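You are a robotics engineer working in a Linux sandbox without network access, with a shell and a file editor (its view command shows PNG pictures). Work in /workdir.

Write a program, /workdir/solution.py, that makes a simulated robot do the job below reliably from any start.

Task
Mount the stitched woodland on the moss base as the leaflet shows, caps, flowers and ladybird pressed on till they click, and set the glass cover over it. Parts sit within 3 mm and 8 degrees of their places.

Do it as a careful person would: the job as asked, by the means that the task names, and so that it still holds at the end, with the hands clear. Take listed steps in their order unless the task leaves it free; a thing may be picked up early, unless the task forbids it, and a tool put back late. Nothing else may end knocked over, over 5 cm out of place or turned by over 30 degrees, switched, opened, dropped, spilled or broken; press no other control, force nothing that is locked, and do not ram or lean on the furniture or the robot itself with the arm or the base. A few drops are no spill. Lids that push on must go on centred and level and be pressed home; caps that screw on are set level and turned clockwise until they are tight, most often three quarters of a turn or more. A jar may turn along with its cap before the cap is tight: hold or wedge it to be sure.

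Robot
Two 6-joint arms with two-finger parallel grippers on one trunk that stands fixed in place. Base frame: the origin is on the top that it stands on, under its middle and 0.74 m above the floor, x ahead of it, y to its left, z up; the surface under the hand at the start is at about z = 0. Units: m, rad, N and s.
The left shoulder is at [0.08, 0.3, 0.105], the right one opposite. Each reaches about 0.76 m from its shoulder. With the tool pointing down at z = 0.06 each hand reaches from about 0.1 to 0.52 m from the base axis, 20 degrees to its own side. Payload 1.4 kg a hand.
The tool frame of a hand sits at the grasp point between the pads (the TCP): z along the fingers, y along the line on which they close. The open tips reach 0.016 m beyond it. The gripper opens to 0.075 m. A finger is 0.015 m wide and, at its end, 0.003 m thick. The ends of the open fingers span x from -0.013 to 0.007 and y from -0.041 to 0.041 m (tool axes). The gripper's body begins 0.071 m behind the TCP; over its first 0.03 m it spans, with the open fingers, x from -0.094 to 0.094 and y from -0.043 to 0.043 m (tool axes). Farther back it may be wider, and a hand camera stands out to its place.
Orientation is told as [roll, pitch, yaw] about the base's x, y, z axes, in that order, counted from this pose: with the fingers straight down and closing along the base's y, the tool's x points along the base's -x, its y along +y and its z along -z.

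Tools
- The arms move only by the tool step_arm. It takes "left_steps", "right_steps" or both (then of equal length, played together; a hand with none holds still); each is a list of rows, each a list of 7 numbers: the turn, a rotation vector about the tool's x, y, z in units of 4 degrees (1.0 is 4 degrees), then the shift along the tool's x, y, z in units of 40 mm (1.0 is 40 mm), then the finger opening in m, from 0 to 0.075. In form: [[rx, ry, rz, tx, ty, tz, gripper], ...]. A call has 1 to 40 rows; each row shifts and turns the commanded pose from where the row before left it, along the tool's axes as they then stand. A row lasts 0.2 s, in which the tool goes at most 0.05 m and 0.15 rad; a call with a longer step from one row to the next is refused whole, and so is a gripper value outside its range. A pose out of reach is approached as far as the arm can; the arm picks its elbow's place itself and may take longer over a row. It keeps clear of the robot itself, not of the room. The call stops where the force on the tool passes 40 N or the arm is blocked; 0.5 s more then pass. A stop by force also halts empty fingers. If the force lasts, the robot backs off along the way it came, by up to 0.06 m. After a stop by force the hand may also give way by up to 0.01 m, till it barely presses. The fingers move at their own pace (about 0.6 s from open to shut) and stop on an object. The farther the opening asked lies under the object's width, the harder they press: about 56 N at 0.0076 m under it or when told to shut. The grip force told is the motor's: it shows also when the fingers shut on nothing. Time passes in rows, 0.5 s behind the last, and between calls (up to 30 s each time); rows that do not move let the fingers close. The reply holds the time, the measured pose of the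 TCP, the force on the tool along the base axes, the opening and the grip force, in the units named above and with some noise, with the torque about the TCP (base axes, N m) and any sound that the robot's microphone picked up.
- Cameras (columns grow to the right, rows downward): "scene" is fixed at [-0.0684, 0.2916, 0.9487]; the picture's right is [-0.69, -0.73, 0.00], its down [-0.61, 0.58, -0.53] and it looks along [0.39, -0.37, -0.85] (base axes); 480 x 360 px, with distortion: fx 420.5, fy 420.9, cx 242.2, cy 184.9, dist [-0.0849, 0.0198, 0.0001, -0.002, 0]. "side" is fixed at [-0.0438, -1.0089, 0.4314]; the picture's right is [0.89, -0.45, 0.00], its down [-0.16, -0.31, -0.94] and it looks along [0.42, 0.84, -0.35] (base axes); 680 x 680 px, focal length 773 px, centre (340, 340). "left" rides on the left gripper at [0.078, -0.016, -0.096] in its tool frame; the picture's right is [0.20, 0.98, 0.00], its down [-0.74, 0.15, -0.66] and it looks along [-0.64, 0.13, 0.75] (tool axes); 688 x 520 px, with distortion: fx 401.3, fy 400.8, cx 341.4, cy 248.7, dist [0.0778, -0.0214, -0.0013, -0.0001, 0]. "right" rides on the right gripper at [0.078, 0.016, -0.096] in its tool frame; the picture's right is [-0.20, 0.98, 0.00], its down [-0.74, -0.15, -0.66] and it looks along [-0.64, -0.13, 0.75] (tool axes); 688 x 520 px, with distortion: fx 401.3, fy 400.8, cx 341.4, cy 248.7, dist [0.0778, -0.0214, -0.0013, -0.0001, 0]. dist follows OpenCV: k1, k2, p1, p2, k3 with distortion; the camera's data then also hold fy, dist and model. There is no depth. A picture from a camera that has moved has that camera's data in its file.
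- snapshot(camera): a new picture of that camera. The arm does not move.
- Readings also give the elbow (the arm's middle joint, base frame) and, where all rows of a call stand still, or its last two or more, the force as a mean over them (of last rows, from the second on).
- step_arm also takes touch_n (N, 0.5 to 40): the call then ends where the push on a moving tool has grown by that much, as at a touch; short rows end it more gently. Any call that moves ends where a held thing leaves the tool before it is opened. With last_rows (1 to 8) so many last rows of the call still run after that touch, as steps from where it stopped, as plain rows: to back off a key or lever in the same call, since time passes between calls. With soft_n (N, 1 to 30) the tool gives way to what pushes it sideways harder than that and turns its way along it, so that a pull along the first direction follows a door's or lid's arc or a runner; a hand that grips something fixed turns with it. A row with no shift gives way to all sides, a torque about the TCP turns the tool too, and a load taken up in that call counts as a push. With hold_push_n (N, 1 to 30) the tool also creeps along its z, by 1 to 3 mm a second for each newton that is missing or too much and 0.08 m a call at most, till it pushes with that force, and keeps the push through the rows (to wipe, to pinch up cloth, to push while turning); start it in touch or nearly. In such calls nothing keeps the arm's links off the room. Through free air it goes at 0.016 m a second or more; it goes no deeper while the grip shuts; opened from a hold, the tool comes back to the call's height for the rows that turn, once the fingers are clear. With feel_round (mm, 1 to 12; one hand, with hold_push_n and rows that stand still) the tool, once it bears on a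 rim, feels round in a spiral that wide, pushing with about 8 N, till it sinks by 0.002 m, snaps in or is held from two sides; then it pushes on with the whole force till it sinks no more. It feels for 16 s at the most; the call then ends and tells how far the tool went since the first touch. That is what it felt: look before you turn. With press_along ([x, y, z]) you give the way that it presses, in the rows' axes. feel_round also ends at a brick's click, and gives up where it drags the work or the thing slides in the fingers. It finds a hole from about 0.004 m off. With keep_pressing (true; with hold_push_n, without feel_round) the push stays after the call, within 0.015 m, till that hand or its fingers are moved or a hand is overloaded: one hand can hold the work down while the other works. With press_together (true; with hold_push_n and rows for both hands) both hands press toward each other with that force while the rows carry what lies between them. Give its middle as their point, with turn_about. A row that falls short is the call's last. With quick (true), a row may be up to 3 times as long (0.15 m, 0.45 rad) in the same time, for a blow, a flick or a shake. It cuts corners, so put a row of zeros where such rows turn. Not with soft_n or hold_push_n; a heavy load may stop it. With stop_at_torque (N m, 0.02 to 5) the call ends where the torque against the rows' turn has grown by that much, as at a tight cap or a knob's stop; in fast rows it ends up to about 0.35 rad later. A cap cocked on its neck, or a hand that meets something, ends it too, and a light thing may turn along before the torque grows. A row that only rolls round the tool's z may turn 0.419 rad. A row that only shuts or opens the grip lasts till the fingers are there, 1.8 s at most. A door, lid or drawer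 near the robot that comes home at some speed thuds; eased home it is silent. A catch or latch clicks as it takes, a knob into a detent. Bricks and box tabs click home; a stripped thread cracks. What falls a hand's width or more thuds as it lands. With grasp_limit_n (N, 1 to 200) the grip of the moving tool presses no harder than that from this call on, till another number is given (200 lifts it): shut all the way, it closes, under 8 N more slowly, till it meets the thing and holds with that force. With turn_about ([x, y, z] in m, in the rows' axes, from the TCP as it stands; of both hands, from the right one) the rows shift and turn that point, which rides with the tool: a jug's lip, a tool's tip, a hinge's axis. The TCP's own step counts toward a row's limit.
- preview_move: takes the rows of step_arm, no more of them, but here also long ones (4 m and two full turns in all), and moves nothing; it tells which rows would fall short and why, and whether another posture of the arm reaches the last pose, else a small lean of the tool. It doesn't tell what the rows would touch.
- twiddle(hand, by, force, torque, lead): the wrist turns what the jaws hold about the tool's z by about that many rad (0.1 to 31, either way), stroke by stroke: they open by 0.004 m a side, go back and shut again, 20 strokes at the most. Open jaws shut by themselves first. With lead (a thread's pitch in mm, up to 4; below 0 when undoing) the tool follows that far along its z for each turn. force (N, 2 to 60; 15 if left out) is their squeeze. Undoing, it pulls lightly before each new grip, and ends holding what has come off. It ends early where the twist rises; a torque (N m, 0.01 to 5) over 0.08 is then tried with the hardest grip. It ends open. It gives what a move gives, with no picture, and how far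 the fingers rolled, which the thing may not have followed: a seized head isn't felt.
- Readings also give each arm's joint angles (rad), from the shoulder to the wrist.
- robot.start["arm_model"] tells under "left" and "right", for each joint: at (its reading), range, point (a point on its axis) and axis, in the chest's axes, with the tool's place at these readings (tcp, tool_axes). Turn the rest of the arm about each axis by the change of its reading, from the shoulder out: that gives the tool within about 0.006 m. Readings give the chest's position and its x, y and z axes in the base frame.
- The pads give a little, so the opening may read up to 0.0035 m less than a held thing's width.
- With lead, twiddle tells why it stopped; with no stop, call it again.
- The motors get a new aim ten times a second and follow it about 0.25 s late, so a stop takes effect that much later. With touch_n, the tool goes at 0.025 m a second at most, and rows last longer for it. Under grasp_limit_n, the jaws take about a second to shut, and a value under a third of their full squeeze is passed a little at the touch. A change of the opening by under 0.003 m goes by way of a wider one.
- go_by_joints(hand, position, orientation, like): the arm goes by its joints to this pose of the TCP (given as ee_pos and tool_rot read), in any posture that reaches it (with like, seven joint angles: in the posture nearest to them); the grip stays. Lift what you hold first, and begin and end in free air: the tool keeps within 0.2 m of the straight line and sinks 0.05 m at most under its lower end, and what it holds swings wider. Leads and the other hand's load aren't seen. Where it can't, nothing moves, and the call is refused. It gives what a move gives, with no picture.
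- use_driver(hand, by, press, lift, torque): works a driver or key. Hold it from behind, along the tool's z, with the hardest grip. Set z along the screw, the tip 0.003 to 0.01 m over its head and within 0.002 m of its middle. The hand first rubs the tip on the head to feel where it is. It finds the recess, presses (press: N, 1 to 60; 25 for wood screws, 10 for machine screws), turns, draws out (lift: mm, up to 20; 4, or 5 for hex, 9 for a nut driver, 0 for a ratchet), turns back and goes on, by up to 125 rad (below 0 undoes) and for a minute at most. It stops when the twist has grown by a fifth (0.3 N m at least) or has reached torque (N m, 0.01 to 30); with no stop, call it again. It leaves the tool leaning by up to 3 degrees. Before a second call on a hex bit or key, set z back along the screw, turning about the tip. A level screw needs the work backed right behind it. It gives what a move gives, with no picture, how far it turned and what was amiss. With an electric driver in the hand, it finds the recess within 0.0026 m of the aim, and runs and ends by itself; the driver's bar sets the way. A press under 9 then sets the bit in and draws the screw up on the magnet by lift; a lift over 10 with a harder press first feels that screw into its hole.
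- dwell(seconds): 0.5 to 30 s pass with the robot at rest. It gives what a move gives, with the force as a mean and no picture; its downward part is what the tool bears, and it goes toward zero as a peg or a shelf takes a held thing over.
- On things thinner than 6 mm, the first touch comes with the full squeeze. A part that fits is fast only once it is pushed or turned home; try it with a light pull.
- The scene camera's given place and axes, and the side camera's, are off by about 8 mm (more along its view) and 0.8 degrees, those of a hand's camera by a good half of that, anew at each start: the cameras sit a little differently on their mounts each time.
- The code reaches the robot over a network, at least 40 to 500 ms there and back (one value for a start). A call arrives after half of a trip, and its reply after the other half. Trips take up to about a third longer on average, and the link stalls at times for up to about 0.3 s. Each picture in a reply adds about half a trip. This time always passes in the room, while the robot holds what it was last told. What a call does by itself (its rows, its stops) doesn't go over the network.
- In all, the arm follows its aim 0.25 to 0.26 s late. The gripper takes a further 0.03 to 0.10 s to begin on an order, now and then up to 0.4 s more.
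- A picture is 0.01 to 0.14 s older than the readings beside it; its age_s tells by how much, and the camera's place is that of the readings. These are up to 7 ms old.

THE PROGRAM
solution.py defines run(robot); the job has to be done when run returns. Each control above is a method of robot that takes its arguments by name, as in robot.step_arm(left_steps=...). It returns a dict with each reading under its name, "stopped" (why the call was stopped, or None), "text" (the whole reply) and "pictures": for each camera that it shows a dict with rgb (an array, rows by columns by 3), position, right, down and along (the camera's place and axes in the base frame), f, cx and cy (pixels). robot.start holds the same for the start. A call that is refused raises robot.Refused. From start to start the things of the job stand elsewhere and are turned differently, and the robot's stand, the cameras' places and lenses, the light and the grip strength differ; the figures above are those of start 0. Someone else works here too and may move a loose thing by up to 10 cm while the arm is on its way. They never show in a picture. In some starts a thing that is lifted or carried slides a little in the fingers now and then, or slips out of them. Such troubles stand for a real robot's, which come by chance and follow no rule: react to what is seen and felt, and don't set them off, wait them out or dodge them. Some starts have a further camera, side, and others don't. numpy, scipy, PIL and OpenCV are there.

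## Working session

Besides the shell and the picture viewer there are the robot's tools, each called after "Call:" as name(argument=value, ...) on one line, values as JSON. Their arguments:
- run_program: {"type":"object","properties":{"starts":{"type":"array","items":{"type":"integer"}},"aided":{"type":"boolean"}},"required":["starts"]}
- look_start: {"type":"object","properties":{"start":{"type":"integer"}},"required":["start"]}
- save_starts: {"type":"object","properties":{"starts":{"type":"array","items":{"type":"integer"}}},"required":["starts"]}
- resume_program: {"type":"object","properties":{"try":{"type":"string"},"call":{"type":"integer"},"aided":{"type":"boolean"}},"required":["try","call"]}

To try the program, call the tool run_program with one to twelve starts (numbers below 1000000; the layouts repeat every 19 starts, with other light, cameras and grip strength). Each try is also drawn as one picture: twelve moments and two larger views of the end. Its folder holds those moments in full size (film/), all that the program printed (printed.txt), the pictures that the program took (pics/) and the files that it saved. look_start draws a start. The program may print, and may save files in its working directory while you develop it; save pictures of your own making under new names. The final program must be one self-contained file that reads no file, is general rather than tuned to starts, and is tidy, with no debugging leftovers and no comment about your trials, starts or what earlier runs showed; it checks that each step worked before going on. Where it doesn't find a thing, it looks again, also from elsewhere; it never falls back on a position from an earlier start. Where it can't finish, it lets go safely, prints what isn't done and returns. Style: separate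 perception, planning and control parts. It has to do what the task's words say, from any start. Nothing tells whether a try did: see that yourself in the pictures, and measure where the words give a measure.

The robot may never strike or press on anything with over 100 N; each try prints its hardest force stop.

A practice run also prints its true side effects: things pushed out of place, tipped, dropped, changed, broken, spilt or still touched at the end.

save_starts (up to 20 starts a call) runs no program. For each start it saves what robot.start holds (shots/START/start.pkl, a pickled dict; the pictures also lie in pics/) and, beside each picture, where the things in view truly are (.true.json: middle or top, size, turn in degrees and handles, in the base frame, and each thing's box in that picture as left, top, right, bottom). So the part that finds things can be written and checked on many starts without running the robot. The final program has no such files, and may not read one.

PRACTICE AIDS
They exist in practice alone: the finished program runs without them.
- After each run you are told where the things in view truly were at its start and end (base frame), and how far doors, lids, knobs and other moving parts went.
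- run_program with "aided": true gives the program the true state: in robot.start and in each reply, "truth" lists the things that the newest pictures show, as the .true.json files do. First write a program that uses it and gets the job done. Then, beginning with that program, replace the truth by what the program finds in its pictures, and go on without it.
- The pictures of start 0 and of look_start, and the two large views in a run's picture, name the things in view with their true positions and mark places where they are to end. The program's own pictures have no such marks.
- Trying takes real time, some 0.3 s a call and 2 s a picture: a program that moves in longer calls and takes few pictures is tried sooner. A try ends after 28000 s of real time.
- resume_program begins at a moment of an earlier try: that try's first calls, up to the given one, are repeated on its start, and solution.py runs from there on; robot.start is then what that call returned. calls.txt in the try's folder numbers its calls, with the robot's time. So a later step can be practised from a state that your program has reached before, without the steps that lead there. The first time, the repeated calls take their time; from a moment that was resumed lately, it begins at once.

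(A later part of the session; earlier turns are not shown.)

```bash
cd /workdir && cat src/60_paths.py src/62_grips.py
```

```text
# =============================================================================================
# Planning: free space, paths and points of view
# =============================================================================================

JOINT_MARGIN = 0.05
TRAVEL_GAP = 0.02
JOINT_LEVERS = np.array([0.45, 0.45, 0.35, 0.26, 0.2, 0.14])


class Trouble(Exception):
    """A step could not be planned, or did not turn out as planned."""


class NoWay(Trouble):
    """There is no free path."""


class Lost(Trouble):
    """A part is not where it was believed to be."""

    def __init__(self, message, part):
        super().__init__(message)
        self.part = part


class Slipped(Trouble):
    """A part does not lie in the hand as it was believed to."""


class BaseMoved(Trouble):
    """The base is not where it was believed to be."""


class Space:
    """The room that one hand, in the given state, has among everything else."""

    def __init__(self, scene, hand, ignore=(), other="as it stands", berth=0.0):
        self.scene, self.hand = scene, hand
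        self.groups = [placed(part.pose, part.shape.balls) for part in scene.resting()
                       if part not in ignore]
        other = scene.other(hand) if other == "as it stands" else other
        if other is not None:
            balls = other.balls(other.q) + [0, 0, 0, berth]
            links = sum(map(len, LINK_BALLS))
            self.groups += [balls[:-links], balls[-links:] + [0, 0, 0, 0.025]]
        self.bounds = []
        for group in self.groups:
            middle = (group[:, :3].min(0) + group[:, :3].max(0)) / 2
            self.bounds.append((middle, np.max(norm(group[:, :3] - middle, axis=1) + group[:, 3])))

    def gaps(self, balls, ground_slack=0.0):
        """For each ball, its gap to the nearest obstacle; exact up to a few centimetres."""
        flat = balls.reshape(-1, 4)
        gaps = np.minimum(self.scene.ground_distance(flat[:, :3]) + ground_slack,
                          self.scene.fixed_distance(flat[:, :3])) - flat[:, 3]
        centres, reach = flat[:, :3].copy(), flat[:, 3] + 1.5 * TRAVEL_GAP
        squares = np.sum(centres ** 2, 1)
        for group, (middle, radius) in zip(self.groups, self.bounds):
            near = np.flatnonzero(squares - centres @ (2 * middle) + middle @ middle
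                                  < (radius + reach) ** 2)
            for some in np.array_split(near, 1 + len(near) // 4000):
                gaps[some] = np.minimum(gaps[some], ball_gaps(flat[some], group))
        return gaps.reshape(balls.shape[:-1])

    def margins(self, postures):
        """For each row of joint angles, the arm's least gap to anything and its least height."""
        result = np.full((len(postures), 2), -1.0)
        valid = np.flatnonzero(joint_room(postures) > 0)
        for some in np.array_split(valid, 1 + len(valid) // 300):
            if len(some):
                balls = self.hand.balls(postures[some])
                gaps = np.minimum(self.gaps(balls).min(-1), self_gap(self.hand.side, postures[some]))
                result[some] = np.c_[gaps, (balls[..., 2] - balls[..., 3]).min(-1)]
        return result

    def clearance(self, postures):
        return self.margins(postures)[:, 0]

    def postures(self, tools):
        """Joint angles for the tool poses, NaN where they come too near the joints' ends."""
        q = self.hand.kinematics.motors(tools)
        return np.where((joint_room(q) > JOINT_MARGIN)[..., None], q, np.nan)


def plan_path(space, goal, rng):
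    """Corners of a path in joint space from where the hand is to the goal (a lazy roadmap).

    Away from its ends, the path keeps a gap to everything and runs above all loose parts.
    """
    ends = np.array([space.hand.q, goal])
    ends[0] = np.clip(ends[0], JOINT_LOW + 0.002, JOINT_HIGH - 0.002)
    end_margins = space.margins(ends) - 2 * MM

    def passable(a, b, strictness):
        way = np.linspace(a, b, 3 + int(abs(b - a) @ JOINT_LEVERS / 0.02))
        from_ends = norm((way[:, None] - ends) * JOINT_LEVERS, axis=-1)[..., None]
        needed = np.minimum(np.array([TRAVEL_GAP, 0.11]) * (0.4 + 0.6 * strictness),
                            (end_margins + from_ends * [0.2, 0.25] * strictness).min(1))
        return all(np.all(space.margins(way[k::3]) >= needed[k::3]) for k in (1, 2, 0))

    if passable(*ends, 1.0):
        return [goal]
    for count, spread, strictness in ((40, 0.3, 1.0), (100, 0.5, 0.5), (200, 0.6, 0.1)):
        tools = space.hand.kinematics.tool(ends)
        backed = [shift(Z * up) @ tools @ shift(-Z * back)
                  for up, back in ((0.04, 0), (0.1, 0), (0, 0.03), (0, 0.06), (0, 0.1))]
        raised = [ends - [0, lift, bend, 0, 0, 0]
                  for lift, bend in ((0.15, 0), (0.35, 0), (0, 0.4), (0.3, 0.4))]
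        between = ends[0] + (ends[1] - ends[0]) * np.clip(rng.uniform(-0.3, 1.3, (count, 1)), 0, 1)
        scattered = between + rng.normal([0, -0.7, -0.5, 0, 0, 0], 1, (count, 6)) * spread
        nodes = np.vstack([space.postures(np.concatenate(backed)), *raised, scattered])
        nodes = nodes[joint_room(nodes) > JOINT_MARGIN]
        free = space.clearance(nodes) > min(TRAVEL_GAP, end_margins[:, 0].min() + 5 * MM)
        nodes = np.vstack([ends, nodes[free]])
        lengths = norm((nodes[:, None] - nodes) * JOINT_LEVERS, axis=-1) + 0.05
        checked = set()
        for _ in range(2 * count):
            before = dijkstra(lengths, indices=0, return_predecessors=True)[1]
            if before[1] < 0:
                break
            route = [1]
            while route[0] != 0:
                route.insert(0, before[route[0]])
            for edge in zip(route, route[1:]):
                if edge not in checked and not passable(*nodes[list(edge)], strictness):
                    lengths[edge] = lengths[edge[::-1]] = np.inf
                    break
                checked.add(edge)
            else:
                return list(nodes[route[1:]])
    raise NoWay(f"no free way for the {space.hand.name} hand")


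def hidden_share(eyes, targets, balls):
    """For each eye, the share of the target points that the balls hide from it."""
    hidden = np.zeros((len(targets), len(eyes)), bool)
    for row, target in zip(hidden, targets):
        lines, offsets = eyes - target, balls[:, :3] - target
        along = np.clip(unit(lines) @ offsets.T, 0, norm(lines, axis=1)[:, None])
        squares = np.sum(offsets ** 2, 1) - 2 * along * (unit(lines) @ offsets.T) + along ** 2
        row[:] = np.any(squares < (balls[:, 3] + 1.5 * MM) ** 2, 1)
    return hidden.mean(0)


def next_place(scene, views, hints, tried, near):
    """Where to look next for a part: at a hint, or else where the table has been seen least."""
    def tries(points):
        return np.exp(-(cdist(points, np.reshape(tried, (-1, 3))) / 0.06) ** 2).sum(1)

    if hints and tries(np.array(hints)).min() < 1.5:
        return hints[tries(np.array(hints)).argmin()]
    cells = table_cells()[::2, ::2].reshape(-1, 3)
    cells = cells[(cells[:, 0] > 0) & (norm(abs(cells) - 0.3 * Y, axis=1) < 0.75)]
    cells = cells[scene.clutter_distance(cells + 0.05 * Z) > 0]
    seen = sum(view.material_at(view.project(cells)) != ROBOT for view in views) + 2 * tries(cells)
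    near, spread = (scene.base[:3, 3], 0.4) if near is None else (near, 0.12)
    return cells[np.argmin(seen + norm(cells - near, axis=1) / spread)]


def plan_looks(space, targets, liking, rng, distances, ignore=(), count=8000):
    """Postures from which the camera sees the target points, best first.

    liking rates the vectors from the targets to the camera; higher is better.  The parts to
    ignore are those that are looked at.
    """
    hand, middle = space.hand, np.mean(targets, 0)
    around = (turn_z(rng.uniform(-np.pi, np.pi, count))
              @ turn_y(np.pi / 2 + np.arcsin(rng.uniform(0.05, 1, count)))
              @ shift(-Z * rng.uniform(*distances, (count, 1)))
              @ turn_z(rng.uniform(-np.pi, np.pi, count)))
    # The camera aims past the targets, which then show above the finger tips.
    cameras = shift(middle) @ around @ turn_x(-rng.uniform(0.15, 0.35, count))
    postures = space.postures(cameras @ inverse(hand.kinematics.mount))
    valid = ~np.isnan(postures[:, 0])
    eyes, postures = cameras[valid, :3, 3], postures[valid]
    score = liking(eyes - middle) - 0.3 * norm((postures - hand.q) * JOINT_LEVERS, axis=1)
    other = space.scene.other(hand)
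    screens = Space(space.scene, hand, ignore, replace(other, load=None)).groups
    score -= 3 * hidden_share(eyes, targets, np.vstack(screens))
    for some in np.array_split(np.argsort(-score), 1 + len(score) // 40):
        yield from postures[some][space.clearance(postures[some]) > TRAVEL_GAP]


# =============================================================================================
# Planning: grips, and how a part gets from where it lies to its seat
# =============================================================================================

GRIP_PITCHES = DEG * np.r_[-160, -140, -125, -110:111:10, 125, 140, 160, 180]
HANDOVER_COST, SET_DOWN_COST = 4.0, 3.0


@dataclass(eq=False)
class Grip:
    """A way of holding a shape."""
    pose: np.ndarray                 # the tool's pose in the shape's frame
    width: float
    retreat: np.ndarray              # the tool's step back to where the fingers are clear
    cost: float = 0.0                # how poorly it holds
    mounting_cost: float = 0.0       # how poorly it serves to put the part in its seat


@dataclass(eq=False)
class Reach:
    """How a hand takes or leaves a part in some grip at some place."""
    cost: float = np.inf
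    tool: np.ndarray = None
    opening: float = FULL_OPENING
    shortfall: float = 0.0           # how much less deeply than the grip says the fingers go


def grip_places(shape):
    """Where the pads may close on a shape: x, z, turn about z, width (mm, degrees), two costs."""
    top = shape.height / MM
    return {
        "acorn": [(0, 21.5, 0, 19.4, 0, 0), (0, 31, 0, 16.8, 0.6, 0), (0, 4, 0, 8, 0.3, np.inf)],
        "stalk": [(0, z, 0, 13.3, 0.01 * abs(z - 45), 0) for z in np.arange(top - 14, 30, -16)]
                 + [(0, 15, 0, 17, 0.5, 1), (0, 4, 0, 8, 0.5, np.inf)],
        "stem": [(0, z, 0, 9.8, 0, 0) for z in {28, top - 25}]
                + [(0, top - 14, 0, 13.2, 0.5, 0), (0, 4, 0, 8, 0.5, np.inf)],
        "fern": [(0, z, 0, 5.6, 0.004 * z, 0.01 * z) for z in (38, 50, top - 18)]
                + [(0, z, 90, 20, 0, 0) for z in (16, 19.5)]
                + [(0, 18, 0, 12, 0, 0), (0, 3, 0, 5, 0.3, np.inf)],
        "snail": [(-2.5, 27, a, 13.4, 0, 0) for a in (0, 180)]
                 + [(0, 4.5, a, 14 if a % 180 else 5, 0.3, np.inf) for a in (0, 90, 180, 270)]
                 + [(-2.2, 28, a, 19, 1.0, 1.0) for a in (90, 270)],
        "cap": [(0, 7, 0, 2 * shape.corners[:, 0].max() / MM, 0, 0)],
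        "flower": [(0, 11, 0, 28.6, 0, 0), (0, 4, 0, 22, 1.5, 1.0)],
        "ladybird": [(0, 7, 0, 18, 0, 0)],
        "cover": [(0, 168, 0, 27, 0, 0)],
    }[shape.kind]


def sight_cost(tool, best_slant):
    """How poorly the camera of a tool, posed in a shape's frame, sees the shape's foot."""
    camera = tool @ CAMERA_MOUNT[1]
    slant = np.arctan2(np.cross(tool[:3, 1], -Z) @ camera[:3, 3], camera[2, 3])
    _, down, along = inverse(camera)[:3, 3]
    return min(((slant - best_slant) / (22 * DEG)) ** 2, 5) + 20 * (down < -0.5 * along)


@lru_cache(maxsize=None)
def grips_of(shape):
    """The grips in which the pads close on the intended place and nothing else is in the way."""
    grips, radii = [], shape.balls[:, 3]
    slant = DEG * (28 if shape.height > 0.04 else 18)
    depth = 5 * MM if shape.kind == "cover" else 11 * MM
    for (x, z, spin, width, *costs), pitch in itertools.product(grip_places(shape), GRIP_PITCHES):
        pose = (shift(MM * np.array([x, 0, z])) @ turn_z(spin * DEG) @ turn_y(pitch) @ TOOL_DOWN
                @ shift(-Z * depth))
        across, side, along = apply(inverse(pose), shape.balls[:, :3]).T
        between = (along < 0.016) & (across < 0.008) & (across > along - 0.02)
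        body = hand_balls(0, width * MM + 2 * MM)
        if np.all((abs(side) + radii)[between] < (width / 2 + 1.8) * MM) \
                and shape.gaps(placed(pose, body[body[:, 2] < -0.03])).min() > 0:
            extent = (along - radii)[abs(across) < radii + 0.012].min()
            grips.append(Grip(pose, width * MM, shift(-Z * min(0.026 - extent, 0.06)), costs[0],
                              costs[1] + (shape.kind != "cover") * sight_cost(pose, slant)))
    return grips


def entry_of(shape):
    """How far above its seat a shape begins to engage."""
    return MM * (12 if shape.has_peg else {"ladybird": 4, "cover": 16}.get(shape.kind, 7))


def lift_of(shape):
    """The step up from its seat to where a shape is clear."""
    return Z * (0.145 if shape.kind == "cover" else 0.026 if shape.has_peg else 0.018)


def plan_reaches(scene, hand, part, pose, grips, ignore=()):
    """For each grip, the best way of taking or leaving the part at the pose."""
    shape, space = part.shape, Space(scene, hand, [part, *ignore], other=None)
    spins = shape.spins(loose=pose is part.pose)
    askew = 0 if shape.is_round else 4 * abs(spins[:, 1, 0])
    foot = scene.ground_distance(apply(pose, shape.corners)).min()
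    foot = foot if abs(foot) < 8 * MM else 0
    leeway = 3 * MM * (hand.load is part)            # a hold is never quite the planned one

    # Finger tips that would meet the ground take the part less deeply.
    tools = pose @ spins @ np.array([grip.pose for grip in grips])[:, None]
    backs = np.zeros(tools.shape[:2])
    for grip, some, back in zip(grips, tools, backs):
        heights = scene.ground_distance(apply(some, finger_corners(grip.width + 8 * MM)))
        back[:] = np.maximum(foot - heights.min(1), 0) / np.maximum(-some[:, 2, 2], 0.1)
    tools = tools @ shift(-Z * backs[..., None])
    retreats = np.array([grip.retreat[:3, 3] for grip in grips])[:, None]
    stages = [tools @ shift(share * retreats) for share in (0, 0.5, 1)]
    postures = space.postures(np.stack(stages + [shift(lift_of(shape)) @ tools], 2))
    costs = (np.arccos(-tools[..., 2, 2].clip(-1, 1)) ** 2 * 0.8 + askew
             + (backs / (2.5 * MM + leeway)) ** 2
             + 0.08 / np.maximum(joint_room(postures).min(-1), 1e-6))
    reaches = [Reach() for _ in grips]
    for k, grip in enumerate(grips):
        valid = np.flatnonzero((costs[k] < 9) & (backs[k] < 3.6 * MM + leeway)
                               & (tools[k, :, 2, 2] < 0.1))
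        if len(valid):
            q = postures[k, valid]
            balls = replace(hand, load=None, opening=grip.width + 7 * MM).balls(q)
            doubt = 0.04 * (norm(balls[..., :3] - balls[..., :1, :3], axis=-1) - grip.width).clip(0)
            gaps = (space.gaps(balls, 4 * MM - foot) - doubt).min(-1)
            gap = np.minimum(gaps, self_gap(hand.side, q)).min(1) + leeway
            total = costs[k, valid] + grip.cost + 4 * MM / np.maximum(gap, 1e-6)
            j = total.argmin()
            if gap[j] > MM:
                reaches[k] = Reach(total[j], tools[k, valid[j]],
                                   grip.width + 6 * MM + min(gap[j], 7 * MM), backs[k, valid[j]])
    return reaches


def costs_of(reaches):
    return np.array([reach.cost for reach in reaches])


def pairing_costs(shape, side, grip):
    """For one hand's grip, how awkward each grip and spin of the other hand is at the same time."""
    grips, spins = grips_of(shape), shape.spins()
    first = placed(grip.pose, hand_balls(side, grip.width + 6 * MM))
    costs = np.full((len(grips), len(spins)), np.inf)
    for k, second in enumerate(grips):
        tools = spins @ second.pose
        apart = tools[:, :3, 2] @ grip.pose[:3, 2] < 0.2
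        if shape.is_round:
            apart[1::2] = False
        if apart.any():
            balls = np.vstack([hand_balls(-side, second.width)[:2 * len(FINGER_BALLS)],
                               hand_balls(-side, second.width + 0.016)])
            doubt = 0.2 * np.maximum(-balls[:, 2] - 0.01, 0)
            gap = np.maximum((ball_gaps(placed(tools[apart], balls), first) - doubt).min(1), 1e-6)
            costs[k, apart] = np.where(gap > 3 * MM, second.cost + 0.01 / gap, np.inf)
    return costs


def plan_meeting(scene, giver, offset, rng):
    """A posture of the giver, in mid-air, at which the other tool can be at the offset from its own."""
    taker = replace(scene.other(giver), opening=FULL_OPENING)
    count = 6000
    tools = (shift(rng.uniform([0.2, -0.15, 0.14], [0.5, 0.15, 0.38], (count, 3)))
             @ turn_z(rng.uniform(-np.pi, np.pi, count)) @ turn_y(np.arccos(rng.uniform(-1, 1, count)))
             @ turn_z(rng.uniform(-np.pi, np.pi, count)))[:, None]
    spaces = Space(scene, giver, other=None), Space(scene, taker, other=None)
    stages = shift([0 * Z, -0.045 * Z])
    giving, taking = spaces[0].postures(tools @ stages), spaces[1].postures(tools @ offset @ stages)
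    room = np.minimum(joint_room(giving), joint_room(taking)).min(1)
    for k in np.argsort(-room)[:60]:
        if room[k] > 0.1 and spaces[0].clearance(giving[k]).min() > TRAVEL_GAP \
                and spaces[1].clearance(taking[k]).min() > TRAVEL_GAP:
            return giving[k, 0]
    return None


def free_spots(scene, part, rest, hands, rng, shun=None):
    """Resting poses on the table, clear of other things and handy for the hands, best first."""
    count = 800
    spots = (shift(rng.uniform([0.12, -0.7, 0], [0.55, 0.7, 0], (count, 3)))
             @ turn_z(rng.uniform(-np.pi, np.pi, count)) @ rest)
    places = apply(spots, part.shape.middle)
    room = np.minimum(
        Space(scene, hands[0], [part], other=None).gaps(placed(spots, part.shape.balls), np.inf).min(1),
        scene.table_room(apply(spots, part.shape.corners[::3])).min(1))
    cost = np.max([abs(norm((places - swivel_point(hand.side))[:, :2], axis=1) - 0.3)
                   for hand in hands], 0) - 5 * np.minimum(room, 0.035)
    if shun is not None:
        cost -= 3 * np.minimum(norm(places - shun, axis=1), 0.12 + part.shape.height)
    order = np.argsort(cost)
    return spots[order[room[order] > 0.012]]


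def plan_release(scene, hand, rng):
    """Where a hand that cannot bring its load to rest leaves it with the shortest way to fall."""
    count, shape, space = 2000, hand.load.shape, Space(scene, hand, other=None)
    opening = hand.opening + 0.012
    tools = (shift(rng.uniform([0.15, -0.6, 0], [0.5, 0.6, 0], (count, 3)))
             @ turn_z(rng.uniform(-np.pi, np.pi, count)) @ turn_y(rng.uniform(0, 1.2, count))
             @ turn_z(rng.uniform(-np.pi, np.pi, count)) @ TOOL_DOWN)
    corners = np.vstack([apply(hand.hold, shape.corners), finger_corners(opening)])
    tools = shift(-Z * apply(tools, corners)[..., 2:].min(1)) @ tools
    middles = apply(tools @ hand.hold, shape.middle)
    postures = space.postures(np.stack([tools, tools @ hand.grip.retreat,
                                        shift(lift_of(shape)) @ tools], 1))
    for k in np.argsort(middles[:, 2] - np.minimum(scene.table_room(middles), shape.height)):
        if not np.isnan(postures[k]).any() \
                and space.gaps(hand.balls(postures[k]), 0.03).min() > TRAVEL_GAP:
            return Reach(0.0, tools[k], opening)
    raise NoWay(f"no place to put the {hand.load.name} down")


@dataclass
class Route:
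    """The first stage of a part's way: who takes it how, and what is done with it then."""
    cost: float = np.inf
    hand: Hand = None
    grip: Grip = None
    pick: Reach = None
    spot: np.ndarray = None          # where it is set down, if so
    takers: list = None              # the grips in which the other hand may take it over, if so


class RoutePlanner:
    """Finds the cheapest way to bring a part from where it is, held or not, to its seat."""

    def __init__(self, scene, part, rng, ignore=()):
        self.scene, self.part, self.rng, self.ignore = scene, part, rng, ignore
        self.grips, self.best = grips_of(part.shape), Route()
        self.mounting = lru_cache(self.mounting)

    def costs(self, hand, pose, grips):
        return costs_of(plan_reaches(self.scene, hand, self.part, pose, grips, self.ignore))

    def mounting(self, hand, grip=None):
        grips = [grip] if grip else self.grips
        return (self.costs(hand, self.scene.seat(self.part), grips)
                + [grip.mounting_cost for grip in grips])

    def offer(self, route, cost, **details):
        if route.cost + cost < self.best.cost:
            self.best = replace(route, cost=route.cost + cost, **details)

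    def beginnings(self):
        """The ways in which a hand has, or can get, hold of the part, cheapest first."""
        part, routes = self.part, []
        for hand in self.scene.hands.values():
            if hand.load is part:
                return [Route(0.0, hand, replace(hand.grip, pose=inverse(hand.hold), cost=0.0))]
        for hand in self.scene.hands.values():
            picks = plan_reaches(self.scene, hand, part, part.pose, self.grips, self.ignore)
            routes += [Route(pick.cost + self.rng.uniform(0, 0.5 * part.failures), hand, grip, pick)
                       for grip, pick in zip(self.grips, picks) if pick.cost < np.inf]
        return sorted(routes, key=lambda route: route.cost)

    def plan(self):
        routes = self.beginnings()
        for route in routes:
            self.offer(route, self.mounting(route.hand)[self.grips.index(route.grip)] if route.pick
                       else self.mounting(route.hand, route.grip)[0])
        distinct = {(route.hand, route.grip.width, apply(route.grip.pose, PADS)[2].round(3),
                     round(route.grip.pose[2, 0])): route for route in routes[::-1]}
        for route in sorted(distinct.values(), key=lambda route: route.cost)[:8]:
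            self.try_set_down(route)
            self.try_handover(route)
        return self.best

    def try_set_down(self, route):
        """Offers to stand the part on the table, to be taken anew by either hand."""
        shape = self.part.shape
        detour = SET_DOWN_COST + 60 * shape.height * shape.has_peg
        if shape.has_peg and shape.height > 0.05:
            return
        for hand in self.scene.hands.values():
            if route.cost + detour < self.best.cost - 1 > self.mounting(hand).min() + detour:
                for spot in free_spots(self.scene, self.part, np.eye(4), [route.hand, hand],
                                       self.rng)[:3 if shape.is_round else 8]:
                    down = self.costs(route.hand, spot, [route.grip])[0]
                    if down < np.inf:
                        onward = self.costs(hand, spot, self.grips) + self.mounting(hand)
                        self.offer(route, detour + down / 2 + onward.min(), spot=spot)

    def try_handover(self, route):
        """Offers to pass the part to the other hand, which mounts it or passes it back."""
        shape, hand, other = self.part.shape, route.hand, self.scene.other(route.hand)
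        if shape.kind == "cover" or route.cost + HANDOVER_COST + 1 > self.best.cost:
            return
        taking = pairing_costs(shape, hand.side, route.grip)
        onward = self.mounting(other).copy()
        if (taking.min(1) + onward).min() > HANDOVER_COST + 2:
            for k in np.argsort(taking.min(1))[:14]:
                back = pairing_costs(shape, other.side, self.grips[k]).min(1) + self.mounting(hand)
                onward[k] = min(onward[k], HANDOVER_COST + back.min())
        totals = HANDOVER_COST + taking + onward[:, None]
        order = [np.unravel_index(k, totals.shape) for k in np.argsort(totals, None)[:12]]
        self.offer(route, totals.min(), takers=[
            replace(self.grips[k], pose=shape.spins()[spin] @ self.grips[k].pose)
            for k, spin in order if totals[k, spin] < np.inf])

    def plan_aside(self, shun):
        """The cheapest way to put the part, resting as it does, down well away from a point."""
        part = self.part
        rest = min(part.shape.rests, key=lambda rest: abs(rest[2, 2] - part.pose[2, 2])
                   + 0.1 * abs(rest[2, 1] - part.pose[2, 1]))
        for route in self.beginnings()[:4]:
            for spot in free_spots(self.scene, part, rest, [route.hand], self.rng, shun)[:4]:
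                self.offer(route, self.costs(route.hand, spot, [route.grip])[0], spot=spot)
        return self.best
```

```bash
cd /workdir && cat devrun.py traces.py dry.py; cat src/52_surroundings.py
```

```text
"""tracing wrapper round sol.py for practice runs"""
from dev0 import *
import shutil,sol,copy,functools,traceback
ST=dict(n=0,clock=0.,depth=0,job=None,truth=None,views=[],calls=[],f=None,tag='',save=True,robot=None)
def tr(*a):
    if ST['f'] is None: ST['f']=open('trace.txt','a',buffering=1)
    print('%4d %6.1f %5.0f'%(ST['n'],ST['clock'],time.process_time()),' '*ST['depth'],*a,file=ST['f'])
def mm(v): return np.round(np.asarray(v)/MM,1)
def ps(T): return '%s r%s'%(mm(T[:3,3]),np.round(turn_vector(T)/DEG,1))
T0=time.time()
class Cap(Exception): pass
class Rob:
    def __init__(s,robot): s.robot=robot;s.Refused=robot.Refused;s.start=robot.start;ST['truth']=robot.start.get('truth');ST['robot']=s
    def __getattr__(s,k):
        def f(**a):
            ST['n']+=1
            if time.time()-T0>ST.get('cap',20)*60 or os.path.exists('/workdir/STOP'): raise Cap()
            try: r=getattr(s.robot,k)(**a)
            except s.Refused as e: tr('REFUSED',k,str(e)[:200]);raise
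            if r.get('truth'): ST['truth']=r['truth']
            ST['clock']=r.get('clock',ST['clock'])
            if k!='snapshot':
                ST['reply']=r
                ST['calls'].append((ST['n'],k,a,{x:y for x,y in r.items() if x not in('pictures','truth')}))
                extra=[l for l in r['text'].splitlines() if not re.match(r'(left|right)_|clock|chest',l)]
                if r.get('stopped') or any(re.search('sound|hear|click|thud|reach|left the|slid|leant',l) for l in extra): tr('!!',k,r.get('stopped'),' | '.join(extra)[:300])
            return r
        return f
def traced(cls,name,show=lambda *a,**k:'',after=None):
    old=getattr(cls,name)
    @functools.wraps(old)
    def f(*a,**k):
        tr('>',name,show(*a,**k));ST['depth']+=1;tag=ST['tag'];ST['tag']=tag+'/'+name
        try:
            r=old(*a,**k)
            if after: tr('=',after(r,*a,**k))
            return r
        except Exception as e: tr('X',name,type(e).__name__,e);raise
        finally: ST['depth']-=1;ST['tag']=tag
    setattr(cls,name,f)
def noted(cls,name,after):
    old=getattr(cls,name)
    @functools.wraps(old)
    def f(*a,**k):
        r=old(*a,**k);tr(name,after(r,*a,**k));return r
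    setattr(cls,name,f)
def state(S):
    return dict(base=S.base,holder=S.holder,poses={p.name:None if p.pose is None else p.pose.copy() for p in S.parts},mounted=[p.name for p in S.parts if p.mounted],
        hands={n:dict(q=h.q,opening=h.opening,load=h.load and h.load.name,hold=h.hold,grip=h.grip,errors=h.kinematics.errors,balance=h.balance) for n,h in S.hands.items()})
_look=Arm.look
def look(s):
    v=_look(s);k=v.k=len(ST['views']);c=copy.copy(v);c.rgb=None
    if ST['save']: os.makedirs('v',exist_ok=True);cv2.imwrite('v/%03d.png'%k,v.rgb[...,::-1],[cv2.IMWRITE_PNG_COMPRESSION,1])
    ST['views'].append(dict(v=c,tag=ST['tag'],n=ST['n'],truth=ST['truth'],state=state(ST['job'].scene)));tr('look',s.name,'#%d'%k)
    with open('views.pkl','ab') as f: pickle.dump(ST['views'][-1],f)
    return v
Arm.look=look
def rs(r): return 'cost %.1f %s %s %s%s%s'%(r.cost,r.hand and r.hand.name,r.grip and gs(r.grip),'pick ' if r.pick else '','spot ' if r.spot is not None else '','takers' if r.takers else '')
def gs(g): return '%d/%d/%d'%(g.width/MM,apply(g.pose,Z*.011)[2]/MM+.5,np.round(np.arctan2(g.pose[2,0],-g.pose[2,2])/DEG))
def frc(a): return 'F%s w%.1f'%(np.array(ST['reply'][a.name+'_contact_force']),a.hand.opening/MM)
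exec(open('/workdir/traces.py').read())
def cache_name(): return '/workdir/cache/%d.pkl'%startno()
def save_cache(job):
    S=job.scene;os.makedirs('/workdir/cache',exist_ok=True)
    pickle.dump(dict(state(S),clutter=S.clutter.astype('f2'),moss=job.watcher.moss),open(cache_name(),'wb'))
def restore(S,d):
    S.base,S.holder=d['base'],d['holder']
    if 'clutter' in d: S.clutter=d['clutter'].astype('f4')
    for p in S.parts: p.pose=d['poses'][p.name];p.mounted=p.name in d['mounted']
    for n,h in S.hands.items(): h.kinematics=Kinematics(h.side,d['hands'][n]['errors']);h.balance=d['hands'][n]['balance']
_init=Job.__init__
def init(s,robot): _init(s,robot);ST['job']=s
Job.__init__=init
_survey=Watcher.survey
def survey(s):
    if ST.get('cached') and os.path.exists(cache_name()):
        d=pickle.load(open(cache_name(),'rb'));s.scene.set_clutter(unknown_clutter())
        for arm in s.arms: arm.follow([arm.aim-[0,.5,.05,0,0,0]]);s.arms.park(arm)
        restore(s.scene,d);s.moss=d['moss'];s.scene.sought=[]
    else: _survey(s);save_cache(ST['job'])
    shutil.copy(cache_name(),'cache.pkl')
    tr('missing',[p.name for p in s.scene.parts if p.pose is None])
Watcher.survey=survey
def wrap_run(robot,f=None,**o):
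    ST.update(o)
    try: (f or sol.run)(Rob(robot))
    except Cap: print('CAP')
    except Exception: tr(traceback.format_exc());print(traceback.format_exc()[-400:])
    finally: pickle.dump(dict(calls=ST['calls'],state=state(ST['job'].scene)),open('end.pkl','wb'));print('cpu %.0f views %d'%(time.process_time(),len(ST['views'])))
def _pr(*a):
    tr('PRINT',*a);ST['np']=ST.get('np',0)+1
    if ST['np']<=5 or not a[0].startswith('Setback'): print(str(a[0])[:110])
    if ST['np']>40: raise Cap()
sol.print=_pr
from tt import true_of,true_base
def truth_of(S,p):
    T=ST['truth'];B=true_base(T)
    if not T or p.pose is None: return ''
    t=true_of(T,p,p.middle)
    if not t: return ''
    if B is None or (S.bearer(p) and not S.bearer(p).mounted) or norm(p.middle-S.base[:3,3])>.25: return 'T tilt %d'%t['tilt']
    return 'T %s tilt %d'%((mm(apply(inverse(S.seat(p))@S.base@inverse(B),np.array(t['centre']))-p.shape.middle)).round(1),t['tilt'])
def hg(h): return ps(shift(-PADS)@h.hold@h.grip.pose@shift(PADS))
def off(a): return 'off %s'%mm(ST['job'].fitter.offset(a.hand)) if a.hand.load and re.search('mount|cover',ST['tag']) else ''
for m in('survey','calibrate','seek_base'): traced(Watcher,m)
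traced(Watcher,'seek',lambda s,parts,*a,**k:[p.name for p in parts][:3],lambda r,s,parts,*a,**k:[(p.name,None if p.pose is None else ps(p.pose)) for p in parts][:3])
_mb=Scene.move_base
def mb(s,p): tr('base',ps(inverse(s.base)@p));_mb(s,p)
Scene.move_base=mb
noted(Watcher,'measure_load',lambda r,s,h,v:'%.2f hold %s %s %s'%(r,hg(h),off(s.arms.of[h]),truth_of(s.scene,h.load)))
traced(Handler,'pick',lambda s,a,p,*r:(a.name,p.name,ps(p.pose)))
noted(Handler,'confirm',lambda r,s,a,p:ps(shift(-p.middle)@r@shift(p.middle)))
traced(Fitter,'mount',lambda s,a:(a.name,a.hand.load.name));traced(Fitter,'set_cover');traced(Fitter,'try_seat',lambda s,a,o:mm(o),lambda r,*a:r)
traced(Handler,'close_on',lambda s,a,p,g,*x:(a.name,p.name,gs(g)),lambda r,s,a,*x:frc(a))
for m in('let_go','set_down','hand_over','put_away'): traced(Handler,m,lambda s,a,*x:a.name)
_cs=Scene.is_seated
def cs(s,p): r=_cs(s,p);tr('seated',r,p.name,ps(shift(-p.shape.middle)@inverse(s.seat(p))@p.pose@inverse(p.shape.nearest_alike(s.seat(p),p.pose))@s.seat(p)@shift(p.shape.middle)),truth_of(s,p));return r
Scene.is_seated=cs
noted(Fitter,'check_seated',lambda r,*a:'%.2f'%r)
noted(Arm,'glide',lambda r,a,*t,**k:'miss %s %s %s %s'%(mm(apply(a.hand.tool,PADS)-apply(t[-1],PADS)),frc(a),'push' if 'force' in k else '',off(a)))
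noted(Arm,'dip',lambda r,a,p,d:'%.1f %s %s'%(d/MM,frc(a),off(a)));noted(Arm,'relax',lambda r,a:off(a))
noted(Arm,'settle',lambda r,a,t,p,*x:'miss %s'%(mm(apply(a.hand.tool,p)-apply(t,p))))
noted(Arms,'travel',lambda r,s,a,g,*x:'%s %s miss %s'%(a.name,np.round(g,2),mm(a.hand.tool[:3,3]-a.hand.kinematics.tool(g)[:3,3])))
noted(RoutePlanner,'plan',lambda r,s:s.part.name+' '+rs(r))
noted(RoutePlanner,'plan_aside',lambda r,s,*a:s.part.name+' '+rs(r))
traced(Job,'clear_way');traced(Job,'recover',lambda s,t:str(t))
"""logic dry run: kinematic robot with dead band, perception stubbed by truth"""
import sys,os
os.makedirs('/workdir/tmp/999_start0',exist_ok=True);os.chdir('/workdir/tmp/999_start0');sys.path.insert(0,'/workdir')
for f in('trace.txt','views.pkl'):
    if os.path.exists(f): os.remove(f)
from devrun import *
from t_route import getscene
import fake
class Sim(fake.Fake):
    def __init__(s):
        s.q={h:np.array([0,.433,1.33,1.386,0,0]) for h in SIDES};s.t=0;s.pics=0;s.calls=0;super().__init__();s.C={h:T.copy() for h,T in s.T.items()}
    def step_arm(s,**k):
        s.calls+=1;s.t+=.8;job=ST['job']
        for h in SIDES:
            arm=job.arms.of[job.scene.hands[h]]
            for r in k.get(h+'_steps',[]):
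                r=np.array(r);assert norm(r[:3])*4*DEG<=.15 and norm(r[3:6])*.04<=.05,r
                s.C[h]=s.C[h]@shift(r[3:6]*.04)@turn(r[:3]*4*DEG);s.t+=.2
                a=backward(SIDES[h],s.C[h]);q=s.q[h]
                if not(np.all(a>JOINT_LOW-.03) and np.all(a<JOINT_HIGH+.03)): print('LIMIT',a,ST['tag'])
                s.q[h]=np.clip(q,a-arm.lead(q,1),a-arm.lead(q,-1));s.T[h]=forward(SIDES[h],s.q[h])
                if r[6]>0: s.g[h]=r[6]
                elif arm.hand.load is None: s.g[h]=ST.pop('width',0)
        r=s.rep();r.update(text='left_click',left_contact_force=0,right_contact_force=0);return r
    def go_by_joints(s,hand,position,orientation,like):
        r,p,y=orientation;s.C[hand]=shift(position)@turn_z(y)@turn_y(p)@turn_x(r)@TOOL_DOWN;return s.step_arm(**{hand+'_steps':[[0]*6+[ST['job'].arms.of[ST['job'].scene.hands[hand]].fingers]]})
    def snapshot(s,camera): s.pics+=1;return super().snapshot(camera)
_co=Handler.close_on
def co(s,arm,part,grip,*a): ST['width']=grip.width-MM;return _co(s,arm,part,grip,*a)
Handler.close_on=co
Arm.strain=lambda s,q,f:np.zeros(6)
_cs=Fitter.check_seated
sol.fit_pose=lambda sh,v,g,*a:g;sol.agreement=lambda *a:.9;sol.locate_base=lambda v,g,m:g
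def survey(s):
    T=getscene(ST['layout']);S=s.scene;S.set_clutter(unknown_clutter())
    for arm in s.arms: arm.follow([arm.aim-[0,.5,.05,0,0,0]]);s.arms.park(arm)
    S.base,S.holder,S.clutter,S.sought=T.base,T.holder,T.clutter,[]
    for p,t in zip(S.parts,T.parts): p.pose=t.pose
    for h in SIDES: S.hands[h].kinematics=T.hands[h].kinematics
Watcher.survey=survey
def pr(*a):
    print(*a);ST['sb']+=1
    if ST['sb']>8: raise Cap()
sol.print=pr
for n in map(int,sys.argv[1:]):
    ST.update(layout=n,sb=0,save=False,views=[]);r=Sim();t=time.process_time();print('== layout',n);wrap_run(r,cap=1e9)
    print('sim %.0f s, %d calls, %d pics, cpu %.0f, wall est %.0f min'%(r.t,r.calls,r.pics,time.process_time()-t,(r.t+.3*r.calls+2.4*r.pics+2*(time.process_time()-t))/60),flush=True)
# =============================================================================================
# Perception: the base, the holder and what else stands about
# =============================================================================================

FARTHEST = 0.72                      # the arms stay within this distance ahead


def material_votes(views, points, material):
    """For each point, in how many views it lies on the material, and in how many on other ground."""
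    hits, misses = np.zeros((2,) + points.shape[:-1], np.float32)
    for view in views:
        seen = view.material_at(view.project(points))
        hits += seen == material
        misses += (seen < ROBOT) & (seen != material)
    return hits, misses


def guess_place(views, material, height, radius):
    """The rough middle of the large thing that is of the material; None if it does not show."""
    pitch = 8 * MM
    grid = square_grid(0.9, pitch)[:, 100:200] + Z * height
    hits, misses = material_votes(views, grid, material)
    disc = (norm(square_grid(radius, pitch), axis=-1) <= radius).astype(np.float32)
    score = cv2.filter2D((hits - misses) / (hits + misses + 0.5), -1, disc / disc.sum())
    return grid.reshape(-1, 3)[score.argmax()] if score.max() > 0.25 else None


def find_holder(views):
    """The pose of the board in which the tall parts stand; None if there is none."""
    near = guess_place(views, HOLDER, HOLDER_HEIGHT, 0.13)
    if near is None:
        return None
    grid = square_grid(0.22, 2 * MM) + near
    inside = np.ones(grid.shape[:2], bool)
    for points in (grid, grid * [1, 1, 0]):
        hits, misses = material_votes(views, points, HOLDER)
        inside &= hits > 4 * misses
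    inside = cv2.morphologyEx(inside.astype(np.uint8), cv2.MORPH_OPEN, np.ones((5, 5)))
    _, labels, stats, _ = cv2.connectedComponentsWithStats(inside)
    if len(stats) < 2:
        return None
    points = grid[labels == 1 + stats[1:, cv2.CC_STAT_AREA].argmax()][:, :2]
    middle, size, angle = cv2.minAreaRect((points / MM).astype(np.float32))
    return shift(np.r_[middle, 0] * MM) @ turn_z((angle + 90 * (size[0] > size[1])) * DEG)


def table_cells():
    indices = np.moveaxis(np.indices(CLUTTER_CELLS[:2] + (1,))[..., 0], 0, -1)
    return CLUTTER_CORNER + CLUTTER_PITCH * indices


def unknown_clutter():
    """Heights that things at the back of the table are not expected to pass."""
    return np.interp(table_cells()[..., 0], [0.46, 0.6, FARTHEST - 0.01, FARTHEST],
                     [0, 0.19, 0.27, 0.45])


def map_clutter(views):
    """Heights up to which each cell of the table may be taken by things that are not of the kit.

    A point is free if the cameras have seen the table or the kit through it.
    """
    cells = table_cells()
    heights = np.zeros(CLUTTER_CELLS[:2])
    x, y = cells[..., 0], cells[..., 1]
    taken = (x > 0.04) & ((x > 0.115) | (abs(y) > 0.42))
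    levels = np.r_[0.01:0.06:0.01, 0.06:0.31:0.02]
    for level, above in zip(levels, levels[1:]):
        points = cells[taken] + Z * level
        through, blocked = np.zeros((2, len(points)))
        for view in views:
            seen = view.material_at(view.project(points))
            downward = view.eye[2] - level > 0.25 * norm(points - view.eye, axis=1)
            through += (seen != OTHER) & (seen != ROBOT) & downward
            blocked += seen == OTHER
        taken[taken] = through < 1 + (blocked > 3)
        heights[taken] = above
    return np.where(x > FARTHEST, 0.45, np.minimum(heights, leaflet_slope(heights > 0)))


def leaflet_slope(taken):
    """Limits to the heights of cells: what covers much of the table is a leaflet, and leans back."""
    large = cv2.morphologyEx(taken.astype(np.uint8), cv2.MORPH_OPEN, np.ones((13, 1))) > 0
    large &= np.arange(len(taken))[:, None] * CLUTTER_PITCH + CLUTTER_CORNER[0] > 0.42
    return np.where(large, 0.01 + 1.5 * CLUTTER_PITCH * np.cumsum(large, 0), np.inf)


MOSS_PITCH = 0.5 * MM


def moss_picture(view, pose, base, half):
    """The moss as seen from straight above, and where it is in plain view."""
    pixels = view.project(apply(base, square_grid(half, MOSS_PITCH)), pose)
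    grey = np.log(sample(view.rgb[..., 1], pixels).astype(np.float32) + 16)
    return grey - cv2.blur(grey, (15, 15)), view.material_at(pixels) == BASE


def learn_moss(calibration):
    """A picture of the empty moss in the base's frame, from the steepest views of it."""
    base, pictures = calibration.base, []
    for view, seen, pixels in sorted(calibration.sockets,
                                     key=lambda s: -unit(s[0].eye - base[:3, 3])[2])[:12]:
        pose = resect(view, apply(base, SOCKETS[seen]), pixels, 1.0)
        pictures.append(moss_picture(view, pose, base, MOSS_RADIUS))
    grey, shown = (np.array(column, np.float32) for column in zip(*pictures))
    return (grey * shown).sum(0) / np.maximum(shown.sum(0), 1)


def match_moss(view, base, moss):
    """The camera's pose according to the moss's pattern, given the base's; None without a match."""
    pose, half = view.pose, 16
    for search in (10, 3):
        grey, shown = moss_picture(view, pose, base, MOSS_RADIUS + search * MOSS_PITCH)
        points, moves = [], []
        for i, j in itertools.product(range(half + 2, len(moss) - half, 24), repeat=2):
            point = np.array([j - len(moss) // 2, i - len(moss) // 2, 0]) * MOSS_PITCH
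            window = np.s_[i - half:i + half + 2 * search + 1, j - half:j + half + 2 * search + 1]
            if norm(point) < MOSS_RADIUS - 0.011 and shown[window].mean() > 0.95:
                score, move = best_match(grey[window],
                                         moss[i - half:i + half + 1, j - half:j + half + 1])
                if score > 0.55:
                    points.append(point)
                    moves.append(np.r_[move, 0] * MOSS_PITCH)
        if len(points) < 10:
            return None
        pixels = view.project(apply(base, np.add(points, moves)), pose)
        points = apply(base, np.array(points))
        pose = resect(view, points, pixels, 2.0)
    return pose if np.sum(norm(view.project(points, pose) - pixels, axis=1) < 1) >= 10 else None


def refind_base(view, near, moss):
    """The rough pose of a base whose middle is near the point, at any heading; None if unseen."""
    grey, shown = moss_picture(view, view.pose, shift(near), MOSS_RADIUS + 0.025)
    grey = cv2.pyrDown(grey * cv2.erode(shown.astype(np.float32), np.ones((15, 15))))
    disc = norm(square_grid(MOSS_RADIUS, MOSS_PITCH), axis=-1) < MOSS_RADIUS - 5 * MM
    template, matches = cv2.pyrDown(moss * disc), []
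    for angle in np.arange(0, 360, 1.5):
        rotation = cv2.getRotationMatrix2D((len(template) // 2,) * 2, -angle, 1)
        score, move = best_match(grey, cv2.warpAffine(template, rotation, template.shape))
        matches.append((score, shift(near + np.r_[move, 0] * 2 * MOSS_PITCH) @ turn_z(angle * DEG)))
    score, pose = max(matches, key=lambda match: match[0])
    return pose if score > 0.2 else None


def locate_base(view, guess, moss):
    """The pose of the base, which is within some 2 cm of the guess; None if it is not there."""
    guess = shift([*guess[:2, 3], BASE_HEIGHT]) @ turn_z(heading(guess))
    camera = match_moss(view, guess, moss)
    if camera is None:
        guess = refind_base(view, guess[:3, 3], moss)
        camera = None if guess is None else match_moss(view, guess, moss)
    return None if camera is None else view.pose @ inverse(camera) @ guess
```

```bash
cd /workdir && tail -2 tmp/chain2.log; cat sv.py sv2.py sub.py dev0.py tt.py; ls cache; ls runs | sed 's/_start/ /' | awk '{a[$1]=a[$1]" "$2} END{for(k in a) print k,a[k]}' | sort
```

```text
5750 1041 0.1883
6000 1088 0.1941
"""sv.py run starts : redo the survey's part search on saved views and compare with the truth"""
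from rl import *
from tt import *
import sol,hashlib
def survey_views(r,s):
    d=rdir(r,s);C=pickle.load(open(d+'/cache.pkl','rb'));S=scene_of(C);L=[l for l in views(d) if 'survey' in l['tag']]
    f='/workdir/tmp/seg_%d_%d_%s.pkl'%(r,s,hashlib.md5(sol.segmenter_layers()[0][0].tobytes()).hexdigest()[:6]);old=pickle.loads(zlib.decompress(open(f,'rb').read())) if os.path.exists(f) else None
    for k,l in enumerate(L):
        v=l['v'];h=S.hands[v.hand];v.balance=h.balance;v.pose=h.kinematics.tool(v.q)@h.kinematics.mount;v.k=k
        if old: v.segments=old[k]
        else: v.__dict__.pop('segments',0);rgb(v).shed()
    if not old: open(f,'wb').write(zlib.compress(pickle.dumps([l['v'].segments for l in L]),1))
    return S,[l['v'] for l in L],L
def truths(L):
    T={}
    for l in L[-6:]:
        for t in l['truth'] or []: T[t['name'],tuple(np.round(t['centre'],2))]=t
    return list(T.values())
if __name__=='__main__':
  r=int(sys.argv[1])
  for s in map(int,sys.argv[2:]):
    S,V,L=survey_views(r,s);T=truths(L);W=true_base(T)@inverse(S.base);t0=time.process_time()
    for p in S.parts: p.pose=None
    find_parts(S,S.parts,V);print(s,len(V),'cpu %.0f'%(time.process_time()-t0),end=': ')
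    for p in S.parts:
        if p.pose is None: print(p.name,'MISSING',end='; ');continue
        t=true_of(T,p,apply(W,p.middle));a=agreement(S.exposed(p.shape,p.pose),clearest_views(V,p.shape,p.pose,6),p.pose);tilt=np.arccos(p.pose[2,2].clip(-1,1))/DEG
        e=mm(apply(W,p.middle)-t['centre']) if t else np.zeros(3)
        if a<.62 or norm(e)>4.5 or abs(tilt-(t['tilt'] if t else 0))>7: print(p.name,'%.2f'%a,e.round(),'tilt %d/%s'%(tilt,t and t['tilt']),end='; ')
    print(flush=True)
"""sv2.py run start part : candidates, and tiles at the true place"""
from sv import *
from ov import tile
r,s=map(int,sys.argv[1:3]);S,V,L=survey_views(r,s);T=truths(L);W=true_base(T)@inverse(S.base);rows=[]
for name in sys.argv[3:]:
    p=S.part(name);sh=p.shape;print(name,[t['centre'] for t in T if abs(t['size'][2]-sh.height)<.0009])
    for g in [guess_cover(V)] if name=='cover' else guess_poses(S,sh,V,6):
        some=clearest_views(V,sh,g,6);e=S.exposed(sh,g);f=fit_pose(e,some,g,STANDING if g[2,2]>.9 else LYING)
        print('  ',mm(apply(W@g,sh.middle)),'%.1f'%g[2,2],'->',mm(apply(W@f,sh.middle)),'%.2f'%f[2,2],'%.2f'%agreement(e,some,f),[(v.k,int(100*agreement(e,[v],f))) for v in some])
    t=[t for t in T if abs(t['size'][2]-sh.height)<.0009]
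    g=shift(apply(inverse(W),np.array(t[0]['centre']))-sh.middle) if t else p.pose;some=clearest_views(V,sh,g,7);f=fit_pose(S.exposed(sh,g),some,g,STANDING);print('  true',mm(f[:3,3]-g[:3,3]),agreement(S.exposed(sh,g),some,f))
    rows.append(np.hstack([tile(v,sh,f,260) for v in (some*7)[:7]]))
cv2.imwrite('v/a.png',np.vstack(rows))
def sub(f,*pairs):
    f=f if '/' in f else '/workdir/src/'+f;s=open(f).read()
    for p in pairs:
        assert p[0] in s,(f,p[0])
        if len(p)==2: s=s.replace(*p)
        else: a=s.index(p[0]);b=s.index(p[1],a) if p[1] else len(s);s=s[:a]+p[2]+s[b:]
    open(f,'w').write(s)
import sys,os,re,pickle,time;sys.path.insert(0,'/workdir')
if 'SOLDIR' in os.environ: sys.path.insert(0,os.environ['SOLDIR'])
from sol import *
if 'WEIGHTS' in os.environ:
    import sol;_W=pickle.load(open(os.environ['WEIGHTS'],'rb'));_W=[(_W[i][:-1].reshape(s),_W[i][-1]) for i,s in zip([0,1,2,3,4,11,5,6,12,7,13,8,14,9,10,15],SEGMENTER_SHAPES)];sol.segmenter_layers=lambda:_W
np.set_printoptions(precision=3,suppress=True,linewidth=200)
def one_thread():
    import ctypes
        d=ctypes.CDLL(l)
        for f in ('scipy_openblas_set_num_threads64_','scipy_openblas_set_num_threads','openblas_set_num_threads'):
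            if hasattr(d,f): getattr(d,f)(1)
    cv2.setNumThreads(1)
one_thread()
def startno(): return int(re.search(r'start(\d+)',os.getcwd()).group(1))
def rule_clutter(sy,floor=0.):
    x=CLUTTER_CORNER[0]+np.arange(CLUTTER_CELLS[0])[:,None]*.01;y=CLUTTER_CORNER[1]+np.arange(CLUTTER_CELLS[1])[None]*.01
    h=np.zeros(CLUTTER_CELLS[:2])+floor
    h=np.where((y<sy-.18)&(y>sy-.59),np.clip((x-.515)*1.45,floor,.26),h)
    h=np.where(((y>sy+.22)|(y<sy-.84))&(x>.13),.2,h)
    return np.where(x>.74,.45,h)
class Log:
    def __init__(s,robot): s.robot=robot;s.L=[];s.Refused=robot.Refused;s.start=robot.start;s.truth=robot.start.get('truth');s.n=0
    def __getattr__(s,k):
        def f(**a):
            s.n+=1;r=getattr(s.robot,k)(**a)
            if r.get('truth'): s.truth=r['truth']
            return r
        return f
    def add(s,v,tag,**k):
        import copy;v=copy.copy(v);v.rgb=None;s.L.append(dict(v=v,tag=tag,n=s.n,truth=s.truth,**k));pickle.dump(s.L,open('log.pkl','wb'))
def load(run):
    import glob
    L=pickle.load(open(run+'/log.pkl','rb'))
    F=sorted((f for f in glob.glob(run+'/pics/*.png') if '/000_' not in f),key=lambda f:int(f.split('/')[-1].split('_')[0]))
    for l,f in zip(L,F): l['file']=f;l['v'].rgb=cv2.imread(f)[...,::-1].copy()
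    return L
"""trace lines between two views, with the truth of the load relative to its seat"""
from rl import *
def true_of(T,part,near):
    c=[t for t in T or [] if abs(t['size'][2]-part.shape.height)<.0009 and norm(np.array(t['centre'])-near)<.05]
    return min(c,key=lambda t:norm(np.array(t['centre'])-near)) if c else None
def true_base(T):
    for b in T or []:
        if b['name']=='moss base': return shift([*b['centre'][:2],.034])@turn_z((b['yaw']-.4)*DEG)
if __name__=='__main__':
  r,s,a,b=map(int,sys.argv[1:5]);d=rdir(r,s);L=views(d);on=False;K={p.name:p for p in make_kit()};t=None
  for line in open(d+'/trace.txt'):
    m=re.search(r'look \w+ #(\d+)',line)
    if m:
        k=int(m.group(1));on=a<=k<b;l=L[k];st=l['state'];ld=st['hands'][l['v'].hand]['load']
        if on and ld:
            p=K[ld];t=true_of(l['truth'],p,l['v'].eye+.14*l['v'].rays([[340,150]])[0]);B=true_base(l['truth'])
        continue
    if on and 'anchored' not in line and 'travel' not in line:
        x=''
        if 'measure offset' in line and t and B is not None:
            S=scene_of(st);x=' TRUE mid %s tilt %d'%(mm(apply(inverse(S.seat(S.part(p.name)))@S.base@inverse(B),np.array(t['centre']))-p.shape.middle).round(),t['tilt'])
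        print(line[:5]+line[18:150].strip()+x)
0.pkl
10.pkl
15.pkl
2.pkl
8.pkl
9.pkl
002  0
003  0
004  17 2 4
005  4
006  0 1 11 12 13 14 16 18 3 5 6 7
007  2 7
008  3 7
009  7
010  7
011  0 1 5
012  0 1 5
013  0 2 3
014  0 10 15 2 8 9
015  0 10 15 2 8 9
```

```bash
cd /workdir && ps aux | grep -c "train.py" ; sleep 200; tail -3 tmp/chain2.log
```

```text
2
6750 1252 0.1883
7000 1297 0.185
done
```

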